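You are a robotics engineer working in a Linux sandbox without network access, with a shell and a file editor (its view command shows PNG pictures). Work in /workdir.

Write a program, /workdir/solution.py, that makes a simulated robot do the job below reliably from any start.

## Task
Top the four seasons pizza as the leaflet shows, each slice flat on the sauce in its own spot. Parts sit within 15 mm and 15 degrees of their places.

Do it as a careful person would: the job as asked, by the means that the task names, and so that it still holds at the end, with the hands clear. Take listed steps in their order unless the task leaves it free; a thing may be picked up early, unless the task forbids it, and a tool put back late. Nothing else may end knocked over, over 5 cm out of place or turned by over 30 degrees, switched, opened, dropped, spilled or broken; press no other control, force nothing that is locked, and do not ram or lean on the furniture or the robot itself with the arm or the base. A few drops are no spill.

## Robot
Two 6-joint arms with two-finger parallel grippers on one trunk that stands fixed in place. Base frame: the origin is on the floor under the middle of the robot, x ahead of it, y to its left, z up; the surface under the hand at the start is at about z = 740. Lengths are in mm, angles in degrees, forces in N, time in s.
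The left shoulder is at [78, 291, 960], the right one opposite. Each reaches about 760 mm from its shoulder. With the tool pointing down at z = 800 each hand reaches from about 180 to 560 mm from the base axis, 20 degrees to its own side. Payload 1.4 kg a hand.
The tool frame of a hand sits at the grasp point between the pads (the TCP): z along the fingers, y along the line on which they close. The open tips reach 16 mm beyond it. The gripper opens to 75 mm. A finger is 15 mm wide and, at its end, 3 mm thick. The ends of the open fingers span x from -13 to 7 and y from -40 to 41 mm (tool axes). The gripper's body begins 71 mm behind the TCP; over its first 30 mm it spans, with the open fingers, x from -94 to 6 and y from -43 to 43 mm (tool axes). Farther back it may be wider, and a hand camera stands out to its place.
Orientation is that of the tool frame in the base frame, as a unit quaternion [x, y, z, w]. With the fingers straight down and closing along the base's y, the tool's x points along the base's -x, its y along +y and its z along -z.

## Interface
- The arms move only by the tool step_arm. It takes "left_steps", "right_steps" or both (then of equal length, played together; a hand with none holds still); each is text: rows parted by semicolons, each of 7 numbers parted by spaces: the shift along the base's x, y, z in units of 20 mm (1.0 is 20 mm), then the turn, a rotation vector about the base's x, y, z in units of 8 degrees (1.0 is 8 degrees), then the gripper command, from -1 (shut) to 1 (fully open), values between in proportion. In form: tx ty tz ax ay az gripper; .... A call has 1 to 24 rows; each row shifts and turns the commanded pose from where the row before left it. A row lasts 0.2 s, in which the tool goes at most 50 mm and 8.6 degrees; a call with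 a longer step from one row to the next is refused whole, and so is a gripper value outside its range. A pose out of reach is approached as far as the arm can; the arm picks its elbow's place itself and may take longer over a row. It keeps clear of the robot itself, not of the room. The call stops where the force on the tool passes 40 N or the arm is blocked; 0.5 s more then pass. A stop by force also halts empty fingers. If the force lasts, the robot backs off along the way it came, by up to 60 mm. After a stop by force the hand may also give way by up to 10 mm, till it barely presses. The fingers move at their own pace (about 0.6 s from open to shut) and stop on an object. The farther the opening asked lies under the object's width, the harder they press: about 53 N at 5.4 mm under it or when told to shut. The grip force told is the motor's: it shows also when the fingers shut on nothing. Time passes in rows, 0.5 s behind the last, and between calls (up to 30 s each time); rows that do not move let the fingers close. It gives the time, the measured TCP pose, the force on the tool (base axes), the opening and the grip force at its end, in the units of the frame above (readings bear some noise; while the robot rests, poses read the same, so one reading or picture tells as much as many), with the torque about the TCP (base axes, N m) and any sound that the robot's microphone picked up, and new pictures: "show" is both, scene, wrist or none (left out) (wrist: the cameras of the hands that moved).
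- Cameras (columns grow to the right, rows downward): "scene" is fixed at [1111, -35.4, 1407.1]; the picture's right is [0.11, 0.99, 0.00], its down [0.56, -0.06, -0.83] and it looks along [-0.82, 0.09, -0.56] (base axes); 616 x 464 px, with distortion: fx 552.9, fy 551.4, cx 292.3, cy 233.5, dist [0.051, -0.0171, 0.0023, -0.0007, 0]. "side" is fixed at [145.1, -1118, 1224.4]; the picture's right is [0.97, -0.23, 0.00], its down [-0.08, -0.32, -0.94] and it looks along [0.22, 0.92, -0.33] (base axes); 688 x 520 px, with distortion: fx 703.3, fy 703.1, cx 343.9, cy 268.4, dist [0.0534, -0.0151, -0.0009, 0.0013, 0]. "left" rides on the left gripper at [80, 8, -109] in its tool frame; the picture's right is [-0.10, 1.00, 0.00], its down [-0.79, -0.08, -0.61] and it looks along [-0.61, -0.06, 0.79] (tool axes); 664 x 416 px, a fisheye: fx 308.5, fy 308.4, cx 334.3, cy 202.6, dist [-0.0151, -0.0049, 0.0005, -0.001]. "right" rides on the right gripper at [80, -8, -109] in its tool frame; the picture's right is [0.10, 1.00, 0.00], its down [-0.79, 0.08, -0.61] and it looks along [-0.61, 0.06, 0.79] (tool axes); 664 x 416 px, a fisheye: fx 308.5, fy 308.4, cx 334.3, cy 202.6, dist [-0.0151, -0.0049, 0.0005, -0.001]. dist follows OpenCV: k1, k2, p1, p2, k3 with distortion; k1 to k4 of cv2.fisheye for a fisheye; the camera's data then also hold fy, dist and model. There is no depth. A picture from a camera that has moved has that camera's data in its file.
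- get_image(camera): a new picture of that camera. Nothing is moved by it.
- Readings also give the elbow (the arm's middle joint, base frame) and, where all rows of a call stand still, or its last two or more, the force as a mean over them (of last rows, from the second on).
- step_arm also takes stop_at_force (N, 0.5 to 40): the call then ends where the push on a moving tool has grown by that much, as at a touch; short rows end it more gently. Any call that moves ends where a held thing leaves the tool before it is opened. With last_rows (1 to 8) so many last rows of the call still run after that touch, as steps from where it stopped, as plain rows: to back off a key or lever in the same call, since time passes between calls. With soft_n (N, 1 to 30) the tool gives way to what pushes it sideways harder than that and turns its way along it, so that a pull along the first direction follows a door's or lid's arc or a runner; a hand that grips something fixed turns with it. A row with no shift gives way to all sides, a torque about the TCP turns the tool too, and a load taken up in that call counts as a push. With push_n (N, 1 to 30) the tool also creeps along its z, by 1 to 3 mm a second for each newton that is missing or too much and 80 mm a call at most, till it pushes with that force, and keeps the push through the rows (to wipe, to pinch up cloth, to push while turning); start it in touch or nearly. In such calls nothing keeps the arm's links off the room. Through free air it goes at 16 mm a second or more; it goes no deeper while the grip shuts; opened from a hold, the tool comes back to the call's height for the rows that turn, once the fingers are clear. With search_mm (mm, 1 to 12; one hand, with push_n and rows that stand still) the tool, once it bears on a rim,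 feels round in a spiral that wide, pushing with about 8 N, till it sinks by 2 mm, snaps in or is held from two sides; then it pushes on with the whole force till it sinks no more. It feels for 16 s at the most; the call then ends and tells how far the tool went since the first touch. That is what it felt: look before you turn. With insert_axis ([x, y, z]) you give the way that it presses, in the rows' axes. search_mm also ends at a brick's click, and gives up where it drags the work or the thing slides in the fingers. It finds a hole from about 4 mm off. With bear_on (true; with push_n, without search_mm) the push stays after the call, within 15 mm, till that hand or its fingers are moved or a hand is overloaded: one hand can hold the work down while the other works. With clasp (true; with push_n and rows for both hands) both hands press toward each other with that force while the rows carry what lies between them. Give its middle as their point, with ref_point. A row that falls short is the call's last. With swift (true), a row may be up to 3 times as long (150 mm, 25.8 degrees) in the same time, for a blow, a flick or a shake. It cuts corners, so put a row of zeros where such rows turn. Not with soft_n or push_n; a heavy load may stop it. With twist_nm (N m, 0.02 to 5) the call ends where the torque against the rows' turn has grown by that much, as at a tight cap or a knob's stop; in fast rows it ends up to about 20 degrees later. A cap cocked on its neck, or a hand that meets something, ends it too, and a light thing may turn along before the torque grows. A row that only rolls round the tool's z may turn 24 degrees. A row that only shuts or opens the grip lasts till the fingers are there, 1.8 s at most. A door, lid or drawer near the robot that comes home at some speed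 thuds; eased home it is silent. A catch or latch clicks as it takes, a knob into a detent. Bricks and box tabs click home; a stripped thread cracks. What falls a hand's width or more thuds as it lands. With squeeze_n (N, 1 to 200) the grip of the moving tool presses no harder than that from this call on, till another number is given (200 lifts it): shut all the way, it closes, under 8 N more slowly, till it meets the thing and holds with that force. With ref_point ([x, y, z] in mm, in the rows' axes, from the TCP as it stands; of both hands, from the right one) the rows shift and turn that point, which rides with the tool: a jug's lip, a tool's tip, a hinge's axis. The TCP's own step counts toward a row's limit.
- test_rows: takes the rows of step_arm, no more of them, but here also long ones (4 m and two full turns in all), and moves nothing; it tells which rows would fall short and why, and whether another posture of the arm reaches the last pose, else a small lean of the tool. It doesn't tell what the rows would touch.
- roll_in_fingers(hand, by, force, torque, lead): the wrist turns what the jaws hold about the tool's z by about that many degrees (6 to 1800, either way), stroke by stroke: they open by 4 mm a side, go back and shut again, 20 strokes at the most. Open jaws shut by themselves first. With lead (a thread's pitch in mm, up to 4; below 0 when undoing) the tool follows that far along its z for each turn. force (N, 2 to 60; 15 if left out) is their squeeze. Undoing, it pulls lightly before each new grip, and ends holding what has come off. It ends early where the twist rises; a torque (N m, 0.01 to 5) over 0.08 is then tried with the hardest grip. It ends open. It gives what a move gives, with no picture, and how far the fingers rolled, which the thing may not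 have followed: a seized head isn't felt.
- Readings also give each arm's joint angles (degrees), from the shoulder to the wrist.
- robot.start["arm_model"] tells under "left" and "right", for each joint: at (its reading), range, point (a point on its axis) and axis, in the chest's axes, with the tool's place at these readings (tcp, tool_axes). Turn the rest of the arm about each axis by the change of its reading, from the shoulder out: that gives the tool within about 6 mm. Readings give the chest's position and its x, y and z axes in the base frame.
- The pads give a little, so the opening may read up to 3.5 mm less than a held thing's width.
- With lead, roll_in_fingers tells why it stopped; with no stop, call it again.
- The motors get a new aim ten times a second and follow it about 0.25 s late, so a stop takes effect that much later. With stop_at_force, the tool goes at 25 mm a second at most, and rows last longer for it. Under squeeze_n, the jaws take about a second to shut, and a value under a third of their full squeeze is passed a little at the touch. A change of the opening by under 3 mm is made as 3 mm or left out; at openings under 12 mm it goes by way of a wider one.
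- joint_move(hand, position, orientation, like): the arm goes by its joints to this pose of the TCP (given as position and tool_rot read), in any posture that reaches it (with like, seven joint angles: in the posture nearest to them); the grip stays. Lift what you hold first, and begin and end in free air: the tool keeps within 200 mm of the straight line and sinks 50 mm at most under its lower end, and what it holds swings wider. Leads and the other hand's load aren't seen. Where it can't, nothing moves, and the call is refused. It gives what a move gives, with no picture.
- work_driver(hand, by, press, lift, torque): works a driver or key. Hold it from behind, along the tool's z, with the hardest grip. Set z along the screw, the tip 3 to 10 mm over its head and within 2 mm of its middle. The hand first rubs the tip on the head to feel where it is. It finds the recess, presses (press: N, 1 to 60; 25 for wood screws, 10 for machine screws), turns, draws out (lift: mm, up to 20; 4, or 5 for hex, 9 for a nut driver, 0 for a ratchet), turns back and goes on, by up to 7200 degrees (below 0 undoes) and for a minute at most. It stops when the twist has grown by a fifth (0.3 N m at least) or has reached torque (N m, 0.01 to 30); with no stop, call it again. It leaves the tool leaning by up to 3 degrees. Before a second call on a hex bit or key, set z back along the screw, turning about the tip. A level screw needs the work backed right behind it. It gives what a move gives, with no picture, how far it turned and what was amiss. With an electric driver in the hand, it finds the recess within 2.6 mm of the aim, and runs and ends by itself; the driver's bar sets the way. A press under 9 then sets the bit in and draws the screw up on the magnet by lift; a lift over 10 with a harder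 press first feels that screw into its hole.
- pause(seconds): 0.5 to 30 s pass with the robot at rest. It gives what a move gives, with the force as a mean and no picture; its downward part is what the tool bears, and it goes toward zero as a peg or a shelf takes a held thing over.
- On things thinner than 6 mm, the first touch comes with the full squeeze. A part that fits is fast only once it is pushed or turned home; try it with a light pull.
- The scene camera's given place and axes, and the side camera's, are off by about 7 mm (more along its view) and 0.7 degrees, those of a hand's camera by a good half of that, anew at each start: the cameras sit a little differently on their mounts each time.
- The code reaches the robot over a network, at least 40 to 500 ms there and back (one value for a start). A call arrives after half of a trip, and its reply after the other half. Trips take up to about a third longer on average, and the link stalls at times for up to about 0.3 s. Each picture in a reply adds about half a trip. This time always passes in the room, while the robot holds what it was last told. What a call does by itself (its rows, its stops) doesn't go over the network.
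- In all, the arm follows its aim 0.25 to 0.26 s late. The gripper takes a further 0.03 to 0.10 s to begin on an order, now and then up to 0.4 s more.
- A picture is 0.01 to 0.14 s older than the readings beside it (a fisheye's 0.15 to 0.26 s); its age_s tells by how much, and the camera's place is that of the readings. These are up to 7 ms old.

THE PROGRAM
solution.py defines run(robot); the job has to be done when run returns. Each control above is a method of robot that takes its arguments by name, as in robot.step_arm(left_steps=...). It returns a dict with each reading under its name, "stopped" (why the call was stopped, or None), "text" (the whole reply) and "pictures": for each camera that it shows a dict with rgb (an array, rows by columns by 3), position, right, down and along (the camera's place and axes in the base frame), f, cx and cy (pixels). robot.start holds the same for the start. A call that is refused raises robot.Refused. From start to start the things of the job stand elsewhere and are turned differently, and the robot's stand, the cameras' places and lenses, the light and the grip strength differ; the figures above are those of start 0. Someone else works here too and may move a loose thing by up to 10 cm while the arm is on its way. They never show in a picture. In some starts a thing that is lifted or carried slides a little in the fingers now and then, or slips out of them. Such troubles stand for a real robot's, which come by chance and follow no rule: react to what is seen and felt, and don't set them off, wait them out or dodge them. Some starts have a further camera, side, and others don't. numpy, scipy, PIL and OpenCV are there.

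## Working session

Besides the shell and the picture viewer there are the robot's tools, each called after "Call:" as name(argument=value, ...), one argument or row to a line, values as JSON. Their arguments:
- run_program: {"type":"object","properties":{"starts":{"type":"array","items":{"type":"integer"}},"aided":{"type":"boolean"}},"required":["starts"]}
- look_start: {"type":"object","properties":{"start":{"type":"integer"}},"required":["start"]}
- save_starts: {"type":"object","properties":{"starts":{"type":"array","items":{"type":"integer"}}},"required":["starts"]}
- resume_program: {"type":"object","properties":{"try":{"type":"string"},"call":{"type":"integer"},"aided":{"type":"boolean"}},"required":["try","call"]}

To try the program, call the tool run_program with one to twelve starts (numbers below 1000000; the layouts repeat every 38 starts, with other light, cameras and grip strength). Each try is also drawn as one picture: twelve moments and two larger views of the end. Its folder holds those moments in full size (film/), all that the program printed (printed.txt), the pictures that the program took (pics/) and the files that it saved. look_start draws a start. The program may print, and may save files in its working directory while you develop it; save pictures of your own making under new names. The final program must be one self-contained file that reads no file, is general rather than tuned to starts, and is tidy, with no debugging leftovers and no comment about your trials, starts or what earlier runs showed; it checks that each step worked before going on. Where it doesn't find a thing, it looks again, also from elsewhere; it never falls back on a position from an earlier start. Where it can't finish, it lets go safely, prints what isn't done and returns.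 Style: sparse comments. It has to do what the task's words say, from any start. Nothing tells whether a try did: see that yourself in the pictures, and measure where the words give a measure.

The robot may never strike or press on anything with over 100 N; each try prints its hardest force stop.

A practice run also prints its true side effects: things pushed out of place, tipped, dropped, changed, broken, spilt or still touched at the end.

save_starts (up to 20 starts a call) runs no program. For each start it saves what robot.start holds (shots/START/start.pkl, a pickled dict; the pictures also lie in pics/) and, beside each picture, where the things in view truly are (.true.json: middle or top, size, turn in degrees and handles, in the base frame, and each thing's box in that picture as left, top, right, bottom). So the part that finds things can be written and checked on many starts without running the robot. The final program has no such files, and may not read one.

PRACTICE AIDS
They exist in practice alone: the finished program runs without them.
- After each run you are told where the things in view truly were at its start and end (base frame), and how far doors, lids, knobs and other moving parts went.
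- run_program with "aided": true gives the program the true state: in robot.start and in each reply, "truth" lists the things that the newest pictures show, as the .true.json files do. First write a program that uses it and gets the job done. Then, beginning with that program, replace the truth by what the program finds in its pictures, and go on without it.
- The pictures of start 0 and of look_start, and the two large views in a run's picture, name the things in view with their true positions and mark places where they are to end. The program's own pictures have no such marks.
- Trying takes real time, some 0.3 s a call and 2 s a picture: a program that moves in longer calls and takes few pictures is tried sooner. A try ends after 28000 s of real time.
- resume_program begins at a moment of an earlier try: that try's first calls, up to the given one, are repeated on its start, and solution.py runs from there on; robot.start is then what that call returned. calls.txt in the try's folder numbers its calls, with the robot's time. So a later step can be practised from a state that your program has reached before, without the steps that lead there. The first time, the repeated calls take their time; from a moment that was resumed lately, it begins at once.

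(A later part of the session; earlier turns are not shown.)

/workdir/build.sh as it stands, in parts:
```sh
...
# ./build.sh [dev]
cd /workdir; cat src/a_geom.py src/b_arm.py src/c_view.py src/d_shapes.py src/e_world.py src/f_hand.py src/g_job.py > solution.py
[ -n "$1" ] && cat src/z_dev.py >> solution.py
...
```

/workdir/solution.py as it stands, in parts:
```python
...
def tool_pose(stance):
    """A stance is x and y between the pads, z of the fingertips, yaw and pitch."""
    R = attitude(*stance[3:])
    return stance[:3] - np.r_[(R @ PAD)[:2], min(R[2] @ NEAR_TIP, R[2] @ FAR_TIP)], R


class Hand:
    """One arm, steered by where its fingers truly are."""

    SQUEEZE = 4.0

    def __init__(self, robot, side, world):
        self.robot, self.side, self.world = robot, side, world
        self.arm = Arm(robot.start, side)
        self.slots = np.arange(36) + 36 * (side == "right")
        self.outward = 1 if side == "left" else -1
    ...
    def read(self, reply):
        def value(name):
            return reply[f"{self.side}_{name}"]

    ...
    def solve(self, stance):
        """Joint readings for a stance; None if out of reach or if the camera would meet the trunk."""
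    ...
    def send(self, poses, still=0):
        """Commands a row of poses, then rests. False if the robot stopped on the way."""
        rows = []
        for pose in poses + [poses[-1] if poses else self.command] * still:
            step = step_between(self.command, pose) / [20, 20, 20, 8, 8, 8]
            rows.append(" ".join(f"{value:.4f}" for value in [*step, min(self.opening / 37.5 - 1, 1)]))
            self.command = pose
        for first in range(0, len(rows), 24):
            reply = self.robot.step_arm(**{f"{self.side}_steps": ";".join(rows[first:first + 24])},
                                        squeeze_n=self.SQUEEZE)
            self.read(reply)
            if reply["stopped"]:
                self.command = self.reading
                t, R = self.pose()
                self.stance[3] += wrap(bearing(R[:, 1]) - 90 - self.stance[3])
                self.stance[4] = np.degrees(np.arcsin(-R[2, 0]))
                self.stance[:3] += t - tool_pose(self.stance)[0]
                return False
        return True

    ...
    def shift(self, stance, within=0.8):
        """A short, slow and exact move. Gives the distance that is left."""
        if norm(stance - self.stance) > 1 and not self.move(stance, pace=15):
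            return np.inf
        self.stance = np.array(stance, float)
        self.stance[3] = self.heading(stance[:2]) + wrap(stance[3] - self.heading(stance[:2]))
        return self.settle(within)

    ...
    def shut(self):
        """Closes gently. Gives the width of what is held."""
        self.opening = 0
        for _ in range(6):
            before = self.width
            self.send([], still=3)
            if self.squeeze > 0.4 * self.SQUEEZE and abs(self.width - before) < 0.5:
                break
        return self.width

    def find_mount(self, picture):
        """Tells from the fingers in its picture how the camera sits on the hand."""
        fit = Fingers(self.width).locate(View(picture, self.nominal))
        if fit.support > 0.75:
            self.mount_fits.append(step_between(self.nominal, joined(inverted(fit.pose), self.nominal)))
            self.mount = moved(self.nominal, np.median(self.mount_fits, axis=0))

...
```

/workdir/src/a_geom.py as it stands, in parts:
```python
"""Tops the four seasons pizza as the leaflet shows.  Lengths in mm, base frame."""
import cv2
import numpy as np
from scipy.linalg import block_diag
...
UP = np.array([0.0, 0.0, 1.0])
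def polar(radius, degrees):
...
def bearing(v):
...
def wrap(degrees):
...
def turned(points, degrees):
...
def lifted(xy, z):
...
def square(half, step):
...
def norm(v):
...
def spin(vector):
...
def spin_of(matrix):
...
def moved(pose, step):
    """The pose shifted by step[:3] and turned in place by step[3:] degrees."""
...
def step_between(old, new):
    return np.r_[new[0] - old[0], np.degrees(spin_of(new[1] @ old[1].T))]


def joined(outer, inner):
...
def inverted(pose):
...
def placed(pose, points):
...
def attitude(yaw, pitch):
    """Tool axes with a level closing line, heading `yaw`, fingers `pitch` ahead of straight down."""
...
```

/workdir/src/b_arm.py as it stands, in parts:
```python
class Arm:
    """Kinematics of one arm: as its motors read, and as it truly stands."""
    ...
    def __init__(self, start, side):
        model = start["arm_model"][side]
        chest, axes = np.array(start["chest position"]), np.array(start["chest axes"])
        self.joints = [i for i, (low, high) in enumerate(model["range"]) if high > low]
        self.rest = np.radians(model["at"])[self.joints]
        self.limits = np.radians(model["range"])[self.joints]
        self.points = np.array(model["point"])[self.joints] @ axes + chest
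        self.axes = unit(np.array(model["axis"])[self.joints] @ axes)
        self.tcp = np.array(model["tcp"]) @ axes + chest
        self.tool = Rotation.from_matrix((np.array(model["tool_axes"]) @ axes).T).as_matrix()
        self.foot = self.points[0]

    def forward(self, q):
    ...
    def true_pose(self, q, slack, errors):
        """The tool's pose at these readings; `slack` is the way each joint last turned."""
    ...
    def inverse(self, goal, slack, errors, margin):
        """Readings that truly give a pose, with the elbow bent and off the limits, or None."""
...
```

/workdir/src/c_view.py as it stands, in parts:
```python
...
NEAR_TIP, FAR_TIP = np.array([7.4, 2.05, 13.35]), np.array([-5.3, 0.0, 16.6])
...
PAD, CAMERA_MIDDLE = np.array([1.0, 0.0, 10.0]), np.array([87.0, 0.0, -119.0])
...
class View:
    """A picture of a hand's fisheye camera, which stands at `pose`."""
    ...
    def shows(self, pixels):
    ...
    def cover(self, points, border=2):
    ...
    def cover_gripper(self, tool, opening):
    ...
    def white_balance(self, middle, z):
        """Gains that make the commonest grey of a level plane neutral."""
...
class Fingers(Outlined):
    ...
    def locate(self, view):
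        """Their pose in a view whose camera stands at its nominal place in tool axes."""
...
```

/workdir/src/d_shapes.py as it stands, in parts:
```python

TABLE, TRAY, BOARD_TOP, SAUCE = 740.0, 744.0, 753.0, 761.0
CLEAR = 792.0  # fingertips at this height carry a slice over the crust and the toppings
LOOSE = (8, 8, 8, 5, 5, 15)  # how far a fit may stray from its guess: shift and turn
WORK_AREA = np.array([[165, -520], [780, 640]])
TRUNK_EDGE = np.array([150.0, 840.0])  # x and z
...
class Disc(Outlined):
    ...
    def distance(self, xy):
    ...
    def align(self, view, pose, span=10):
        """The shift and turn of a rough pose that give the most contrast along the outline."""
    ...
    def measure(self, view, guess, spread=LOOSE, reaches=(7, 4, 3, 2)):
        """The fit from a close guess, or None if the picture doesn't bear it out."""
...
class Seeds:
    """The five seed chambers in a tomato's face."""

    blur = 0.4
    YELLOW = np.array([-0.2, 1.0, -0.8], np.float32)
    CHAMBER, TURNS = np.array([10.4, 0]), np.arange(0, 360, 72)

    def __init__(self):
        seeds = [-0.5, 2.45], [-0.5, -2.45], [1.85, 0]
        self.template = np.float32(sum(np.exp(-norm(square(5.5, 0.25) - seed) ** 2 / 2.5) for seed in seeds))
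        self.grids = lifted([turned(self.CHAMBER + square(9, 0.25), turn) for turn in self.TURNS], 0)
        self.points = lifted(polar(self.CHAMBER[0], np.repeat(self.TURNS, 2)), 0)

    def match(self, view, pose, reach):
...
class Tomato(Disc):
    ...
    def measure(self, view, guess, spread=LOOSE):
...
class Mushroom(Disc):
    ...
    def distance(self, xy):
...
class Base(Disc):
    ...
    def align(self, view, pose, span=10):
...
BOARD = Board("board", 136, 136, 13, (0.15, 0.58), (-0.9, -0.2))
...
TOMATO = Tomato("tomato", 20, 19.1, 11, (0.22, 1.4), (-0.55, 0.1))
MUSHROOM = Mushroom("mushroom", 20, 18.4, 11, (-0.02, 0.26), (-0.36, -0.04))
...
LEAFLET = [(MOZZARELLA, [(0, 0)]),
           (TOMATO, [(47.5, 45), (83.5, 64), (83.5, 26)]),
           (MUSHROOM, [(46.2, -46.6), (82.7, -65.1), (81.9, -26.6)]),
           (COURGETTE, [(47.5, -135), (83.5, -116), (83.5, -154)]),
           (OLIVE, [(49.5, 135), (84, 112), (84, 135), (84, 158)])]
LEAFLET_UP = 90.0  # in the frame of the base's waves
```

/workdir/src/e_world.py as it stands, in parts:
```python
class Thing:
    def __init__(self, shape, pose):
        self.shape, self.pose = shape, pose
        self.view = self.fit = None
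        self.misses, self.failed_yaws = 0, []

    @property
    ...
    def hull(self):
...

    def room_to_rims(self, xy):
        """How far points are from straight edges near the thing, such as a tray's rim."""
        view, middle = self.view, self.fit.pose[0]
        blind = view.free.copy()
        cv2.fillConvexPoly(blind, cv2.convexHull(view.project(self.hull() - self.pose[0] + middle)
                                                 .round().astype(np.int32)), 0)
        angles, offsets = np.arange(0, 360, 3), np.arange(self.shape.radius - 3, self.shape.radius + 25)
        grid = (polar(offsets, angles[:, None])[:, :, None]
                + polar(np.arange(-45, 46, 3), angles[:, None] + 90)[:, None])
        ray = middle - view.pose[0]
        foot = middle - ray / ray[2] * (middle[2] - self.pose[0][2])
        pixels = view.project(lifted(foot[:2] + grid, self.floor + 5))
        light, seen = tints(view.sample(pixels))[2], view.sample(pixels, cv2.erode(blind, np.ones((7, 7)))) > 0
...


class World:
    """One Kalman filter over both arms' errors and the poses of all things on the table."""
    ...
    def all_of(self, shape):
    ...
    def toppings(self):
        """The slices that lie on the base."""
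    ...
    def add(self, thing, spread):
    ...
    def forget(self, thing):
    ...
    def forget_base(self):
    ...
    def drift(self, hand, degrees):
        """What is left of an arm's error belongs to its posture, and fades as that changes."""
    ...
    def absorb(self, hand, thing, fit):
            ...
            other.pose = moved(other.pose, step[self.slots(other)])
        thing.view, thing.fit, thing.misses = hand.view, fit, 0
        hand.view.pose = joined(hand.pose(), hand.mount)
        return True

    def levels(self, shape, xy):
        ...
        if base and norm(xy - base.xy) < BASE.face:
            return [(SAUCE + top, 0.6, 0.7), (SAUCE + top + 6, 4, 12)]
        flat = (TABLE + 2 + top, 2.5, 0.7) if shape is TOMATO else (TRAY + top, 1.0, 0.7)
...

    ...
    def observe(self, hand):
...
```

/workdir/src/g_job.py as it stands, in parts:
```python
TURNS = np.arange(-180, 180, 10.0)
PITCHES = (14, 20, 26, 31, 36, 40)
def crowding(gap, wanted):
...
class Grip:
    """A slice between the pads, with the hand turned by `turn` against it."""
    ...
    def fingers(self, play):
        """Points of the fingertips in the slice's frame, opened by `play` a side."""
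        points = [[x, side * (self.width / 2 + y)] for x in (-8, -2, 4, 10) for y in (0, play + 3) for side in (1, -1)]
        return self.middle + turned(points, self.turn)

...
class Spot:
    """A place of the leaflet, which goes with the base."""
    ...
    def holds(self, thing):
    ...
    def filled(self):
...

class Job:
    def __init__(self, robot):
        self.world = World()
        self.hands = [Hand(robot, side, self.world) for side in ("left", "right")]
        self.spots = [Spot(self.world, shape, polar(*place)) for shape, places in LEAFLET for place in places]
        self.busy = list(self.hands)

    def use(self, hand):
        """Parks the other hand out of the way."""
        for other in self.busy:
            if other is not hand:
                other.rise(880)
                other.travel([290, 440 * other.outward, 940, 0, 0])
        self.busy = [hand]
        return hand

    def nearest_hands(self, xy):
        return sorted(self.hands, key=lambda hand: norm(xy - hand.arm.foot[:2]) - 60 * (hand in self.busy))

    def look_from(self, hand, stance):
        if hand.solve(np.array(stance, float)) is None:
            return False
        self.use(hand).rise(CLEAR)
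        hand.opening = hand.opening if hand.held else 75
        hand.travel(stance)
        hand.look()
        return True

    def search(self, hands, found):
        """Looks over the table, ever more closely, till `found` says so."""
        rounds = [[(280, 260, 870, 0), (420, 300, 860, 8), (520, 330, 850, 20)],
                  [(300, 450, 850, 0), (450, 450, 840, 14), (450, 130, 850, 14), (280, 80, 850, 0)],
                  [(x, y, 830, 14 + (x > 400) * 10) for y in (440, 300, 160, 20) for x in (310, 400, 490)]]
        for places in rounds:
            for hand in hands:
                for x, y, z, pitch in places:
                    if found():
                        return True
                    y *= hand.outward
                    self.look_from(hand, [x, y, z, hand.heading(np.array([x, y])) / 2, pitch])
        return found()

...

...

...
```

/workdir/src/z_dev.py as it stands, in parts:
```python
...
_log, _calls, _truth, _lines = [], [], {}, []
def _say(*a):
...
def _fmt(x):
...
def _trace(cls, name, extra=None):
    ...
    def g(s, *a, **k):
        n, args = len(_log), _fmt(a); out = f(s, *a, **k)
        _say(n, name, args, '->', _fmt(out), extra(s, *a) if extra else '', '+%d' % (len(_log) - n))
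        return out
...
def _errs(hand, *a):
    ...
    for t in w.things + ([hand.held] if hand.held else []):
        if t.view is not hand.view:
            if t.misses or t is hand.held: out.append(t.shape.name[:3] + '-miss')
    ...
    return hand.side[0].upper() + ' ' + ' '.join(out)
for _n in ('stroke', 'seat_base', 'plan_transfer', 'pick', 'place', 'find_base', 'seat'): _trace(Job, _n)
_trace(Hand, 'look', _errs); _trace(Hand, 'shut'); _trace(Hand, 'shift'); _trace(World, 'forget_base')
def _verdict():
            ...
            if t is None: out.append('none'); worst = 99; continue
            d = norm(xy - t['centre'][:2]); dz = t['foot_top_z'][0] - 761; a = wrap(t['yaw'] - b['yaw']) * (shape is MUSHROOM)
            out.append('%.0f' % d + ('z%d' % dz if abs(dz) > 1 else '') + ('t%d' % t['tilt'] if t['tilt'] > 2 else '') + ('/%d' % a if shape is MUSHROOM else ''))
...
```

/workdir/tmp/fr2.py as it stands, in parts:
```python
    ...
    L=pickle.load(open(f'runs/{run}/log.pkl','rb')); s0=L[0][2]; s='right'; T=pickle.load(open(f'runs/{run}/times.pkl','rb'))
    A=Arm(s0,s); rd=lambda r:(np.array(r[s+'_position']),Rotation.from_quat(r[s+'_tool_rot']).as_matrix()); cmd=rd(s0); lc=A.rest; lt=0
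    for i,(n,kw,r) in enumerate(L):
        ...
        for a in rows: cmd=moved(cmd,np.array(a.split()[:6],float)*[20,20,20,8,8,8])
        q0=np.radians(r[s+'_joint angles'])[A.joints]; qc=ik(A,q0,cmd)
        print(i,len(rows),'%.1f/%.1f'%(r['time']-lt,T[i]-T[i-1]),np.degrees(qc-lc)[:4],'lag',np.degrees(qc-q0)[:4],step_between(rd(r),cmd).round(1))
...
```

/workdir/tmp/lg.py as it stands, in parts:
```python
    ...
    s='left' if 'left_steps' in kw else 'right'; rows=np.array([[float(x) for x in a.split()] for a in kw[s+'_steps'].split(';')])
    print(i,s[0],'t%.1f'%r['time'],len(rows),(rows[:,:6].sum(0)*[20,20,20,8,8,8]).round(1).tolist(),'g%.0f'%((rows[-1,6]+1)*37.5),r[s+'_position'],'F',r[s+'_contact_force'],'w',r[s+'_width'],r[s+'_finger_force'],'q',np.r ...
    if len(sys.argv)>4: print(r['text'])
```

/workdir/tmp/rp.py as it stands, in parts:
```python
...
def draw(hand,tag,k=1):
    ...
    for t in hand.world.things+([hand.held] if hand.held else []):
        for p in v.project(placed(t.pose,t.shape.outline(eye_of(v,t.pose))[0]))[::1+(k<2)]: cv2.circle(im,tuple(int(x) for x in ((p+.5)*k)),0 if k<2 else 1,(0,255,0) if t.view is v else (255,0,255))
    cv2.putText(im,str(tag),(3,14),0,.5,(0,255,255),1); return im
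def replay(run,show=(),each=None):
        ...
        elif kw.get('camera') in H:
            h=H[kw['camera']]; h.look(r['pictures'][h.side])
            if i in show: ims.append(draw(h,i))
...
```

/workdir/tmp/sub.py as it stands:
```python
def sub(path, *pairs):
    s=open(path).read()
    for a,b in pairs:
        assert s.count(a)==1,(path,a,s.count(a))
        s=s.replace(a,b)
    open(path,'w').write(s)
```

```bash
cd /workdir; python3 - <<'E'
import sys; sys.path.insert(0,'tmp')
from sub import sub
sub('src/a_geom.py',("spin_of(new[1] @ old[1].T)","spin_of(new[1] @ np.linalg.inv(old[1]))"))
sub('src/d_shapes.py',("np.array([10.4, 0])","np.array([10.15, 0])"),("[-0.5, 2.45], [-0.5, -2.45], [1.85, 0]","[-0.5, 2.4], [-0.5, -2.4], [1.8, 0]"),
("TABLE, TRAY, BOARD_TOP, SAUCE = 740.0, 744.0, 753.0, 761.0\n","TABLE, TRAY, BOARD_TOP, SAUCE = 740.0, 744.0, 753.0, 761.0\nSINK = 1.0  # of a slice into the sauce\n"))
sub('src/e_world.py',("[(SAUCE + top, 0.6, 0.7), ","[(SAUCE - SINK + top, 0.6, 0.7), "),
("""        self.view = self.fit = None
        self.misses, self.failed_yaws = 0, []
""","""        self.sightings, self.misses, self.failed_yaws = [], 0, []

    def seen_in(self, view):
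        return bool(self.sightings) and self.sightings[-1][0] is view
"""),
("""        thing.view, thing.fit, thing.misses = hand.view, fit, 0
""","""        thing.sightings, thing.misses = thing.sightings[-2:] + [(hand.view, fit.pose)], 0
"""),
("""    def room_to_rims(self, xy):
        \"\"\"How far points are from straight edges near the thing, such as a tray's rim.\"\"\"
        view, middle = self.view, self.fit.pose[0]
""","""    def room_to_rims(self, xy, view, middle):
        \"\"\"How far points are from straight edges near the thing, such as a tray's rim.\"\"\"
"""))
E
cat > src/f_hand.py <<'E'


def tool_pose(stance):
    """A stance is x and y between the pads, z of the fingertips, yaw and pitch."""
    R = attitude(*stance[3:])
    return stance[:3] - np.r_[(R @ PAD)[:2], min(R[2] @ NEAR_TIP, R[2] @ FAR_TIP)], R


def at_height(stance, z):
    return np.r_[stance[:2], z, stance[3:]]


def camera_pose(picture):
    axes = np.array([picture[key] for key in ("right", "down", "along")]).T
    return np.array(picture["position"]), Rotation.from_matrix(axes).as_matrix()


class Hand:
    """One arm, steered by where its fingers truly are."""

    SQUEEZE = 4.0

    def __init__(self, robot, side, world):
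        self.robot, self.side, self.world = robot, side, world
        self.arm = Arm(robot.start, side)
        self.slots = np.arange(36) + 36 * (side == "right")
        self.outward = 1 if side == "left" else -1
        self.q, self.slack = self.arm.rest, np.zeros(6)
        self.read(robot.start)
        self.stay()
        self.opening = self.width
        self.held = self.hold = self.view = self.camera_slopes = None

        picture = robot.start["pictures"][side]
        self.mount = self.nominal = joined(inverted(self.reading), camera_pose(picture))
        self.mount_fits = []
        self.find_mount(picture)
        view = View(picture, joined(self.pose(), self.mount))
        view.cover_gripper(self.pose(), self.width)
        self.gains = view.white_balance(WORK_AREA.mean(0), TABLE)

    def read(self, reply):
        def value(name):
            return reply[f"{self.side}_{name}"]

        self.reading = np.array(value("position")), Rotation.from_quat(value("tool_rot")).as_matrix()
        self.width, self.squeeze = value("width"), value("finger_force")
        q = np.radians(value("joint angles"))[self.arm.joints]
        turn = np.degrees(q - self.q)
        self.q, self.slack = q, np.where(abs(turn) > 0.15, np.sign(turn), self.slack)
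        self.world.drift(self, norm(turn))

    def pose(self, change=0):
        true = self.arm.true_pose(self.q, self.slack, self.world.errors[self.slots] + change)
        return moved(self.reading, step_between(self.arm.forward(self.q)[:2], true))

    def stay(self):
        """Takes the place where the hand has stopped as the one it was sent to."""
        t, R = self.pose()
        angles = bearing(R[:, 1]) - 90, -np.degrees(np.arcsin(R[2, 0]))
        self.command = self.reading
        self.stance = self.unwound(np.r_[t - tool_pose(np.r_[0, 0, 0, angles])[0], angles])

    def heading(self, xy):
        return bearing(xy - self.arm.foot[:2])

    def unwound(self, stance):
        heading = self.heading(stance[:2])
        return np.r_[stance[:3], heading + wrap(stance[3] - heading), stance[4]]

    def reaches(self, stance):
        """Whether the arm can stand there, its camera clear of the trunk."""
        if abs(wrap(stance[3] - self.heading(stance[:2]))) > 100:
            return False
        goal = tool_pose(stance)
        q = self.arm.inverse(goal, 0, self.world.errors[self.slots], margin=4)
        return q is not None and all(norm(np.maximum(placed(pose, CAMERA_MIDDLE)[::2] - TRUNK_EDGE, 0)) > 42
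                                     for pose in (goal, self.arm.forward(q)[:2]))

    def aim(self, stance, origin):
        """The reading at a stance, and the command that gets there from `origin` against friction."""
        goal, errors = tool_pose(stance), self.world.errors[self.slots]
        q = self.arm.inverse(goal, self.slack, errors, margin=0)
        if q is None:
            return [moved(goal, step_between(self.pose(), self.reading))] * 2
        target, slopes = self.arm.forward(q)[:2], self.arm.slopes(q)
        way = np.clip(np.linalg.solve(slopes, step_between(origin, target)) / 0.15, -1, 1)
        target = moved(target, step_between(self.arm.true_pose(q, np.where(abs(way) < 1, self.slack, way), errors), goal))
        return target, moved(target, slopes @ (Arm.STICKING * way))

    def send(self, poses):
        """Commands a row of poses. False if the robot stopped or fell short on the way."""
        rows, grip = [], min(self.opening / 37.5 - 1, 1)
        for pose in poses:
            step = step_between(self.command, pose) / np.repeat([20, 8], 3)
            rows.append(" ".join(f"{value:.4f}" for value in [*step, grip]))
            self.command = pose
        for first in range(0, len(rows), 24):
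            steps = {f"{self.side}_steps": ";".join(rows[first:first + 24])}
            reply = self.robot.step_arm(**steps, squeeze_n=self.SQUEEZE)
            self.read(reply)
            if reply["stopped"] or f"{self.side} hand out of reach" in reply["text"]:
                self.stay()
                return False
        return True

    def move(self, *stances, pace=40):
        """Straight legs through the stances, at up to `pace` mm a row."""
        poses, target, command = [], self.reading, self.command
        for stance in stances:
            start, end = self.stance, self.unwound(stance)
            before = step_between(tool_pose(start), command)
            target, command = self.aim(end, target)
            after = step_between(tool_pose(end), command)
            whole = end - start
            effort = max(norm(whole[:3] + after[:3] - before[:3]) / pace, (norm(whole[3:]) + norm((after - before)[3:])) / 7.5)
            count = int(np.ceil(effort + min(2, 2 * effort - 0.6))) or 1
            speeds = np.minimum(np.minimum(np.arange(count) + 1, count - np.arange(count)), 3)
            poses += [moved(tool_pose(start + part * whole), before + part * (after - before))
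                      for part in np.cumsum(speeds) / speeds.sum()]
            self.stance = end
        if not self.send(poses):
            return False
        self.command = moved(self.command, np.clip(step_between(target, self.reading), -2.5, 2.5) * np.repeat([0.5, 0.3], 3))
        return True

    def miss(self):
        return step_between(self.pose(), tool_pose(self.stance))[:3]

    def shift(self, stance, within=1.5):
        """A short, slow and exact move. Gives the distance that is left."""
        for _ in range(4):
            if not self.move(stance, pace=15):
                return np.inf
            if norm(self.miss()) < within or self.miss()[2] < -5:
                break
        return norm(self.miss())

    def rise(self, z=CLEAR, pace=20):
        return self.stance[2] > z - 1 or self.move(at_height(self.stance, z), pace=pace)

    def travel(self, stance):
        """Up, across and down."""
        legs = [at_height(self.stance, CLEAR)] * int(self.stance[2] < CLEAR - 1)
        legs += [at_height(stance, CLEAR)] * int(stance[2] < CLEAR - 1)
        return self.move(*legs, stance, pace=30 if self.held else 45)

    def open(self, opening):
        self.opening = min(opening, 75)
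        for _ in range(4):
            if self.opening - self.width > 2 or self.width - self.opening > 3:
                self.send([self.command])

    def shut(self):
        """Closes gently. Gives the width of what is held."""
        self.opening = 0
        for _ in range(5):
            self.send([self.command] * 3)
            if self.squeeze > 0.5 * self.SQUEEZE:
                break
        return self.width

    def find_mount(self, picture):
        """Tells from the fingers in its picture how the camera sits on the hand."""
        fit = Fingers(self.width).locate(View(picture, self.nominal))
        if fit.support > 0.75:
            self.mount_fits.append(step_between(self.nominal, joined(inverted(fit.pose), self.nominal)))
            self.mount = moved(self.nominal, np.median(self.mount_fits, axis=0))

    def look(self, picture=None):
        picture = picture or self.robot.get_image(camera=self.side)["pictures"][self.side]
        self.reading = joined(camera_pose(picture), inverted(self.nominal))
        if len(self.mount_fits) < 5 and self.width > 70:
            self.find_mount(picture)
        tool = self.pose()
        view = self.view = View(picture, joined(tool, self.mount), self.gains)
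        view.cover_gripper(tool, self.width)
        self.camera_slopes = 100 * np.array([step_between(view.pose, joined(self.pose(change), self.mount))
                                             for change in 0.01 * np.eye(36)]).T
        if self.held:
            self.check_hold(view, tool)
        self.world.observe(self)

    def check_hold(self, view, tool):
        """Measures how the held slice, which gives a little, sits between the fingers."""
        thing, across = self.held, tool[1][:, 1]
        t, R = thing.pose = joined(tool, self.hold)
        natural = np.ptp(thing.shape.footprint @ (across @ R)[:2])
        squash = np.eye(3) - np.clip(1 - (self.width + 1) / natural, 0, 0.2) * np.outer(across, across)
        guess = t, squash @ R
        fit = (thing.shape.measure(view, guess, (2, 2, 1.5, 4, 4, 6))
               or thing.shape.measure(view, thing.shape.align(view, guess), (5, 5, 3, 12, 12, 12)))
        if fit and norm(fit.pose[0] - t) < 15:
            thing.pose = fit.pose[0], Rotation.from_matrix(np.linalg.solve(squash, fit.pose[1])).as_matrix()
            thing.sightings = [(view, thing.pose)]
            self.hold = joined(inverted(tool), thing.pose)
        view.cover(thing.hull(), 3)
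E
python3 - <<'E'
s=open('/workdir/src/g_job.py').read()
head=s[:s.index('class Job:')].replace("for x in (-8, -2, 4, 10) for y in (0, play + 3) for side in (1, -1)]","for x in (-10, -4, 3, 10)\n                  for y in (0, play + 3.5) for side in (1, -1)]")
body='''class Job:
    def __init__(self, robot):
        self.world = World()
        self.hands = [Hand(robot, side, self.world) for side in ("left", "right")]
        self.spots = [Spot(self.world, shape, polar(*place)) for shape, places in LEAFLET for place in places]
        self.busy = list(self.hands)

    def use(self, hand):
        """Parks the other hand out of the way."""
        for other in self.busy:
            if other is not hand:
                other.travel(np.array([300, 420 * other.outward, 900, 0, 0]))
        self.busy = [hand]
        return hand

    def nearest_hands(self, xy):
        return sorted(self.hands, key=lambda hand: norm(xy - hand.arm.foot[:2]) - 60 * (hand in self.busy))

    def next_spot(self, shape=None):
        return next((spot for spot in self.spots if shape in (None, spot.shape) and not spot.filled()), None)

    def spare(self, things):
        return [thing for thing in things if not any(spot.holds(thing) for spot in self.spots)]

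    def look_from(self, hand, *stance):
        stance = np.array(stance, float)
        if not hand.reaches(stance):
            return False
        hand.opening = 75
        self.use(hand).travel(stance)
        hand.look()
        return True

    def search(self, hands, found):
        """Looks over the table, ever more closely, till `found` says so."""
        rounds = [[(420, 300, 860, 8), (520, 330, 850, 20), (280, 260, 870, 0)],
                  [(300, 450, 850, 0), (450, 450, 840, 14), (450, 130, 850, 14), (280, 80, 850, 0)],
                  [(x, y, 830, 14 + (x > 400) * 10) for y in (440, 300, 160, 20) for x in (310, 400, 490)]]
        for places in rounds:
            for hand in hands:
                for x, y, z, pitch in places:
                    if found():
                        return True
                    y *= hand.outward
                    self.look_from(hand, x, y, z, hand.heading(np.array([x, y])) / 2, pitch)
        return bool(found())

    def look_at_base(self, hand, xy, slant=0):
        """A picture of the whole base from above."""
        yaw = hand.heading(xy) + slant
        return any(self.look_from(hand, *xy - polar(back, yaw), z, yaw, pitch) for back, z, pitch
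                   in ((55, 865, 10), (70, 855, 14), (90, 850, 20), (110, 845, 26), (140, 845, 32)))

    def find_base(self, near=None):
        """Takes the base's pose afresh, from close by."""
        world = self.world
        for slant in (0, 0, 30, -30):
            if near is None:
                if not self.search(self.hands, lambda: world.base):
                    return False
                near = world.base.xy
            world.forget_base()
            for hand in self.nearest_hands(near):
                if not world.base:
                    self.look_at_base(hand, near, slant)
            if world.base and norm(world.base.xy - near) < 45:
                return True
            near = world.base.xy if world.base else None
        return world.base is not None

    def seat(self):
        """Where the base is to lie: the middle of its board, as nearly as the arms' reach allows."""
        middle = (self.world.all_of(BOARD) or [self.world.base])[0].xy
        places = middle + square(90, 3).reshape(-1, 2)
        reach = [norm(places + spot.offset - self.hands[spot.shape not in (TOMATO, MUSHROOM)].arm.foot[:2])
                 for spot in self.spots]
        return places[(norm(places - middle) + 10 * np.maximum(np.max(reach, axis=0) - 635, 0)).argmin()]

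    def plan_stroke(self, seat):
        """The best way to slide the base by its crust: a hand and its stances.

        Drawn sideways by the crust, the base turns about a point beyond its middle.
        """
        base, pivot = self.world.base, 80
        to_turn = wrap(-LEAFLET_UP - base.yaw)
        side, turn, pull = np.mgrid[0:360:10, -50:51:2.5, -50:101:4].reshape(3, -1)

        def middle(part, i=slice(None)):
            half = side[i] + part * turn[i] / 2
            swing = 2 * pivot * np.sin(np.radians(part * turn[i] / 2))
            return base.xy + polar(part * pull[i], half) + polar(swing, half + 90)

        off = norm(middle(1) - seat)
        cost = abs(to_turn - turn) + 0.6 * off + 3 * np.maximum(off - 40, 0) + 0.05 * np.maximum(-pull, 0)
        best = [np.flatnonzero(side == one)[np.argsort(cost[side == one])[[0, 30, 120]]] for one in np.unique(side)]
        plans = []
        for i in np.ravel(best):
            parts = np.linspace(0, 1, 4)
            path = middle(parts, i) + polar(115, side[i] + parts * turn[i])
            z = placed(base.pose, lifted(polar(105, side[i] - base.yaw), 0))[2] + 1.5
            inner = base.xy + polar(96, side[i] + np.array([-5, 0, 5]))
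            if self.world.room(inner, z, base).min() < 4 or path[:, 0].max() > seat[0] + 140:
                continue
            for hand in self.hands:
                yaws = side[i] + parts * turn[i] + 90
                yaws += 180 * (abs(wrap(yaws.mean() - hand.heading(path.mean(0)))) > 90)
                plans += [(cost[i] + 0.1 * pitch + 2 * (hand not in self.busy), hand,
                           np.c_[lifted(path, z), yaws, [pitch] * 4]) for pitch in PITCHES[::2]]
        for _, hand, stances in sorted(plans, key=lambda plan: plan[0]):
            if all(map(hand.reaches, stances[[0, 3, 1]])):
                return hand, stances
        return None

    def stroke(self, hand, stances):
        """Pinches the crust and slides the base. Gives where its middle should now be."""
        base = self.world.base
        before = base.pose[0]
        hand.opening = 38
        self.use(hand).travel(at_height(stances[0], stances[0, 2] + 22))
        hand.open(38)
        hand.look()
        if base not in self.world.things or norm(base.pose[0] - before) > 12:
            return base.xy
        stances = stances + np.r_[base.pose[0] - before, 0, 0]
        end = base.xy
        if hand.shift(stances[0], 2) < 4 and 9 < hand.shut() < 25:
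            hand.move(*stances[1:], pace=20)
            end = hand.stance[:2] + turned(base.xy - stances[0, :2], hand.stance[3] - stances[0, 3])
        hand.open(32)
        hand.rise()
        return end

    def seat_base(self):
        """Slides and turns the base till it lies on its board the way up that the leaflet shows."""
        for _ in range(14):
            base, seat = self.world.base, self.seat()
            if norm(base.xy - seat) < 9 and abs(wrap(base.yaw + LEAFLET_UP)) < 5:
                return True
            plan = self.plan_stroke(seat)
            if not plan or not self.find_base(self.stroke(*plan)):
                return False
        return False

    def pick_costs(self, thing, grips):
        points = thing.xy + turned([grip.fingers(4) for grip in grips], thing.yaw)
        room = self.world.room(points, thing.floor + 3, thing).min(-1)
        cost = crowding(room, 5) + [3 * crowding(-grip.skew, -4) for grip in grips]
        if thing not in self.world.toppings():
            rims = [thing.room_to_rims(points, view, pose[0]).min(-1) for view, pose in thing.sightings]
            cost += np.mean(crowding(np.array(rims), 5), axis=0) if rims else 0
        cost += (30 * polar(1, TURNS + thing.yaw + 90) @ thing.pose[1][:2, 2]) ** 2
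        for yaw in thing.failed_yaws:
            cost += 40 * (abs(wrap(2 * (TURNS + thing.yaw - yaw))) < 50)
        return cost

    def place_costs(self, spot, grips, without=None):
        """For each grip: how crowded the best place round the spot is, and that place."""
        shifts = square(7, 1).reshape(-1, 2)
        places = spot.xy + shifts[norm(shifts) < 7.1]
        outline = places[:, None] + turned(spot.shape.footprint, spot.yaw)
        cost = 2 * crowding(self.world.room(outline, SAUCE + 3, without).min(-1), 6)
        cost += 0.25 * norm(places - spot.xy) ** 2
        for other in self.spots:
            if other is not spot and norm(other.xy - spot.xy) < 65 and not other.filled():
                cost += 0.5 * crowding(other.shape.distance(turned(outline - other.xy, -other.yaw)).min(-1), 8)
        best = np.argsort(cost)[:40]
        fingers = places[best, None] + turned([grip.fingers(2) for grip in grips], spot.yaw)[:, None]
        cost = cost[best] + crowding(self.world.room(fingers, SAUCE + 3, without).min(-1), 4)
        return cost.min(1), places[best[cost.argmin(1)]]

    def plan_transfer(self, thing, spot, hands):
        """The hand, pitch and grip that best take a slice to a spot."""
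        grips = [Grip(thing.shape, turn) for turn in TURNS]
        picking, placing = self.pick_costs(thing, grips), self.place_costs(spot, grips, thing)[0]
        twist = abs(wrap(TURNS[:, None] - TURNS)) * (thing.shape is MUSHROOM)
        plans = []
        for hand in hands:
            strain = [(wrap(TURNS + at.yaw - hand.heading(at.xy)) / 40) ** 2 for at in (thing, spot)]
            if norm(hand.stance[:2] - thing.xy) < 25:
                strain[0] += 5 * (abs(wrap(TURNS + thing.yaw - hand.stance[3])) > 6)
            cost = (picking + strain[0])[:, None] + placing + strain[1] + np.where(twist > 0, 300 + 5 * twist, 0)
            pairs = np.argwhere((cost < 1000) & (strain[0] < 12)[:, None] & (strain[1] < 7))
            plans += [(cost[i, j] + 0.4 * pitch, hand, pitch, i, j) for i, j in pairs for pitch in PITCHES]

        @functools.cache
        def reaches(hand, pitch, i, at):
            return hand.reaches(grips[i].stance(at.xy, at.yaw, (thing.floor if at is thing else SAUCE) + 3, pitch))

        for _, hand, pitch, i, j in sorted(plans, key=lambda plan: plan[0]):
            if reaches(hand, pitch, i, thing) and reaches(hand, pitch, j, spot):
                return hand, pitch, grips[i]
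        return None

    def hover(self, thing, spot):
        """Brings a hand over a slice and looks at it. Gives the hand, pitch and grip, or None."""
        hands, hand = self.nearest_hands(thing.xy), None
        for count in range(4):
            plan = self.plan_transfer(thing, spot, hands)
            if not plan:
                break
            _, pitch, grip = plan
            stance = grip.stance(thing.xy, thing.yaw, max(thing.pose[0][2] + 18, SAUCE + 16), pitch)
            if hand and thing.seen_in(hand.view) and (count > 2 or norm(hand.unwound(stance) - hand.stance) < 18):
                return plan
            hand = self.use(plan[0])
            hands, hand.opening = [hand], grip.width + 9
            hand.travel(stance)
            hand.look()
            if thing not in self.world.things or not self.world.base:
                return None
        thing.failed_yaws.append(hand.stance[3] if hand else 0)
        return None

    def pick(self, thing, spot):
        """Takes up a slice. Gives the hand that holds it, or None."""
        plan = self.hover(thing, spot)
        if not plan:
            return None
        hand, pitch, grip = plan
        stance = grip.stance(thing.xy, thing.yaw, thing.floor + 2.5, pitch)
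        hand.open(grip.width + 9)
        if (hand.shift(at_height(stance, thing.pose[0][2] + 4), 2) < 4 and hand.shift(stance) < 3
                and -7 < hand.shut() - grip.width < 4):
            t, R = joined(inverted(hand.pose()), thing.pose)
            t[1] = turned(-grip.middle, -grip.turn)[1]
            hand.held, hand.hold = thing, (t, R)
            self.world.forget(thing)
            thing.failed_yaws.append(stance[3])
            if hand.rise(pace=20) and hand.width > grip.width - 8:
                return hand
            hand.held = None
        else:
            thing.failed_yaws.append(stance[3])
        hand.open(grip.width + 9)
        hand.rise()
        hand.look()
        return None

    def landing(self, hand, spot):
        """The stance that stands the held slice in its spot, or None if there is no way."""
        base, shape, pitch = self.world.base, hand.held.shape, hand.stance[4]
        in_hand = -bearing((attitude(0, pitch) @ hand.hold[1])[:, 0])
        twists = np.array([0, -4, 4, -8, 8]) if shape is MUSHROOM else TURNS
        turns = twists + (in_hand if shape is MUSHROOM else hand.stance[3] - spot.yaw)
        costs, places = self.place_costs(spot, [Grip(shape, turn) for turn in turns])
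        costs += (wrap(spot.yaw + turns - hand.heading(spot.xy)) / 40) ** 2
        if shape is MUSHROOM:
            costs += 3 * twists ** 2
        elif norm(hand.stance[:2] - spot.xy) < 25:
            costs += 5 * (twists != 0)
        for i in np.argsort(costs):
            stance = np.r_[0, 0, 0, spot.yaw + turns[i], pitch]
            pose = joined(tool_pose(stance), hand.hold)
            lowest = placed(pose, lifted(shape.footprint, -shape.height))[:, 2].min()
            sauce = placed(base.pose, lifted(turned(places[i] - base.xy, -base.yaw), 0))[2]
            stance[:3] = *places[i] - pose[0][:2], sauce + np.clip(-lowest - SINK / 2, 1, 6)
            if hand.reaches(stance):
                return hand.unwound(stance)
        return None

    def let_go(self, hand):
        thing, hand.held = hand.held, None
        thing.pose = joined(hand.pose(), hand.hold)
        hand.open(max(hand.width + 8, 12))
        hand.rise(pace=15)
        return thing

    def place(self, hand):
        """Carries the held slice to the next spot for its kind and lets it go there."""
        world, shape, width = self.world, hand.held.shape, hand.width
        origin = at_height(hand.stance, hand.held.floor + 3.5)
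        for count in range(4):
            spot = self.next_spot(shape) if world.base and hand.width > width - 6 else None
            stance = spot and self.landing(hand, spot)
            if stance is None:
                break
            above = at_height(stance, stance[2] + 16)
            if not count or norm(above - hand.stance) > 8:
                hand.travel(above)
                hand.look()
            elif (norm(step_between(hand.pose(), tool_pose(above))[:2]) < 1.2 or hand.shift(above, 1.2) < 4) and hand.width > width - 6:
                hand.shift(stance)
                thing = self.let_go(hand)
                laid = Thing(shape, (lifted(thing.xy, world.base.pose[0][2] - SINK + shape.height),
                                     spin(UP * np.radians(thing.yaw))))
                world.add(laid, [2.5, 2.5, 0.5, 0.7, 0.7, 4])
                hand.look()
                return spot.filled()
        if hand.width > width - 6:
            hand.travel(origin)
        self.let_go(hand)
        hand.look()
        return False

    def next_move(self):
        """The slice to move next and its spot: a stray on the base, else the leaflet's next."""
        world = self.world
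        for thing in self.spare(world.toppings()):
            return thing, self.next_spot(thing.shape)
        spot = self.next_spot()
        hands = self.hands if spot.shape in (TOMATO, MUSHROOM) else self.hands[::-1]
        if not self.search(hands, lambda: not world.base or self.spare(world.all_of(spot.shape))) or not world.base:
            return None, spot
        return min(self.spare(world.all_of(spot.shape)),
                   key=lambda thing: norm(thing.xy - spot.xy) + 300 * len(thing.failed_yaws)), spot

    def work(self):
        world = self.world
        for hand in self.hands:
            for x, y, z, pitch in ((280, 260, 870, 0), (420, 300, 860, 8)):
                self.look_from(hand, x, y * hand.outward, z, 0, pitch)
        world.forget_base() if False else None
        seated = False
        for _ in range(20):
            if not seated or not world.base:
                if not self.find_base(world.base.xy if world.base else None):
                    return
                self.seat_base()
                seated = True
            elif self.next_spot():
                thing, spot = self.next_move()
                hand = thing and self.pick(thing, spot)
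                if hand:
                    self.place(hand)
                elif world.base and not thing:
                    return
            else:
                self.look_at_base(self.nearest_hands(world.base.xy)[0], world.base.xy)
                if not self.next_spot():
                    return


def run(robot):
    job = Job(robot)
    job.work()
    job.use(None)
    missing = [spot.shape.name for spot in job.spots if not spot.filled()]
    print("Not done: " + ", ".join(missing) if missing else "The pizza is topped.")
'''.replace("        world.forget_base() if False else None\n","")
open('/workdir/src/g_job.py','w').write(head+body)
import sys; sys.path.insert(0,'/workdir/tmp')
from sub import sub
sub('/workdir/src/a_geom.py',("import cv2\n","import functools\n\nimport cv2\n"))
sub('/workdir/src/z_dev.py',("if t.view is not hand.view:","if not t.seen_in(hand.view):"),("'seat'): _trace","'seat', 'landing'): _trace"),
("_trace(Hand, 'shift');","_trace(Hand, 'shift'); _trace(Hand, 'move', lambda h, *a: _fmt(h.miss()));"),
("_say(n, name, args,","_say(n, '%.0fs' % next((r['time'] for _, _, r in _log[::-1] if 'time' in r), 0), name, args,"),
("t['foot_top_z'][0] - 761","t['foot_top_z'][0] - 760"))
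sub('/workdir/tmp/rp.py',("if t.view is v else","if t.seen_in(v) else"))
E
./build.sh dev; python3 tmp/rp.py 011_start0 | head -30 | cut -c1-200
```

```text
1527 solution.py
4 5s look () -> None L bas(-3,-5,0,-2) tom(12,3,2) tom(14,-1,-1) mus(8,-7,-0,-3) mus(9,-4,0,-2) mus(8,-1,0,-3) +0
6 9s look () -> None L bas(6,-3,0,-0) tom(9,-3,-0) mus(8,-4,-0,-1) mus(8,-4,0,-1) tom(10,-3,-2) boa +0
10 16s look () -> None R bas(6,-6,0,-0) cou(3,-4,0) cou(3,-5,-0) cou(4,-6,-0) oli(4,-6,-0) oli(5,-4,-0) oli(4,-6,-0) +0
12 19s look () -> None R bas(6,-6,-0,-0) boa cou(5,-5,-0) cou(4,-6,0) oli(5,-5,0) oli(6,-5,-0) oli(5,-6,0) +0
14 22s look () -> None R bas(8,-6,-0,-1) mus(10,-6,-0,-2) boa(8,-6,0) +0
18 30s look () -> None L bas(8,-6,-0,-1) mus(10,-6,-0,-1) mus(11,-6,-0,-1) mus(10,-5,-0,-2) tom(11,-5,-0) boa(9,-6,-0) oli(5,-6,0) +0
28 49s forget_base () -> None  +0
28 49s look () -> None L mus(11,-6,-0,-1) boa(8,-6,-0) oli(6,-5,0) oli(6,-6,0) bas(8,-6,0,-0) +0
30 53s look () -> None L tom(11,-5,0) mus(10,-6,-0,-1) mus(11,-5,0,-1) tom(11,-5,0) boa(8,-6,-0) bas(8,-6,0,-0) +0
43 71s forget_base () -> None  +0
43 71s look () -> None L mus(10,-6,-0,-1) boa(8,-6,-0) oli(6,-6,0) oli(7,-5,0) oli(6,-6,0) bas(8,-6,0,-0) +0
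47 78s look () -> None R cou(5,-4,0) cou(5,-5,-0) cou(5,-6,0) oli(6,-6,0) oli(7,-5,0) oli(6,-6,0) bas(8,-6,0,-0) oli(6,-4,0) +0
49 80s look () -> None R boa cou(5,-5,-0) cou(5,-6,0) oli(6,-5,0) oli(7,-4,0) oli(6,-6,0) bas(8,-6,0,-0) +0
51 83s look () -> None R boa cou(6,-6,0) moz(7,-5,0) +0
53 86s look () -> None R cou(6,-6,-0) bas(8,-6,0,0) moz(6,-6,1) +0
63 94s look () -> None R boa cou(6,-6,-0) oli(6,-5,0) bas(8,-6,0,-0) moz(6,-6,0) +0
82 116s look () -> None R mus(10,-6,0,-1) mus(10,-5,0,-2) bas(8,-6,-0,-0) +0
93 128s look () -> None R mus(11,-6,0,-1) mus(10,-5,0,-2) bas(8,-6,-0,-0) +0
97 136s look () -> None L mus(10,-6,0,-1) tom(11,-6,0) boa +0
100 140s look () -> None L tom(11,-5,1) mus(10,-6,0,-1) tom(10,-6,1) +0
103 144s look () -> None L mus(10,-6,0,-1) tom(10,-6,1) boa +0
106 149s look () -> None L tom(10,-5,1) mus(10,-6,0,-1) tom(10,-6,1) +0
113 155s look () -> None L tom(11,-5,1) mus(10,-6,0,-1) tom(11,-6,0) +0
125 171s look () -> None L mus(10,-6,0,-1) bas(8,-6,-0,-0) +0
135 180s look () -> None L mus(10,-6,0,-1) cou(5,-7,0) oli(5,-6,0) bas(8,-6,-0,-0) +0
145 190s look () -> None L mus(10,-6,0,-1) cou(5,-7,0) oli(5,-6,-0) bas(8,-6,-0,-0) +0
147 194s look () -> None L tom(11,-5,1) tom(11,-5,1) mus(10,-6,0,-1) mus(11,-6,0,-1) +0
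150 198s look () -> None L tom(11,-5,1) tom(11,-5,1) mus(10,-6,0,-1) mus(11,-6,0,-1) +0
153 202s look () -> None L tom(11,-5,1) tom(11,-5,1) mus(10,-6,0,-1) mus(11,-6,0,-1) +0
156 205s look () -> None L tom(11,-5,1) tom(11,-5,1) mus(10,-6,0,-1) mus(11,-6,0,-1) +0
```

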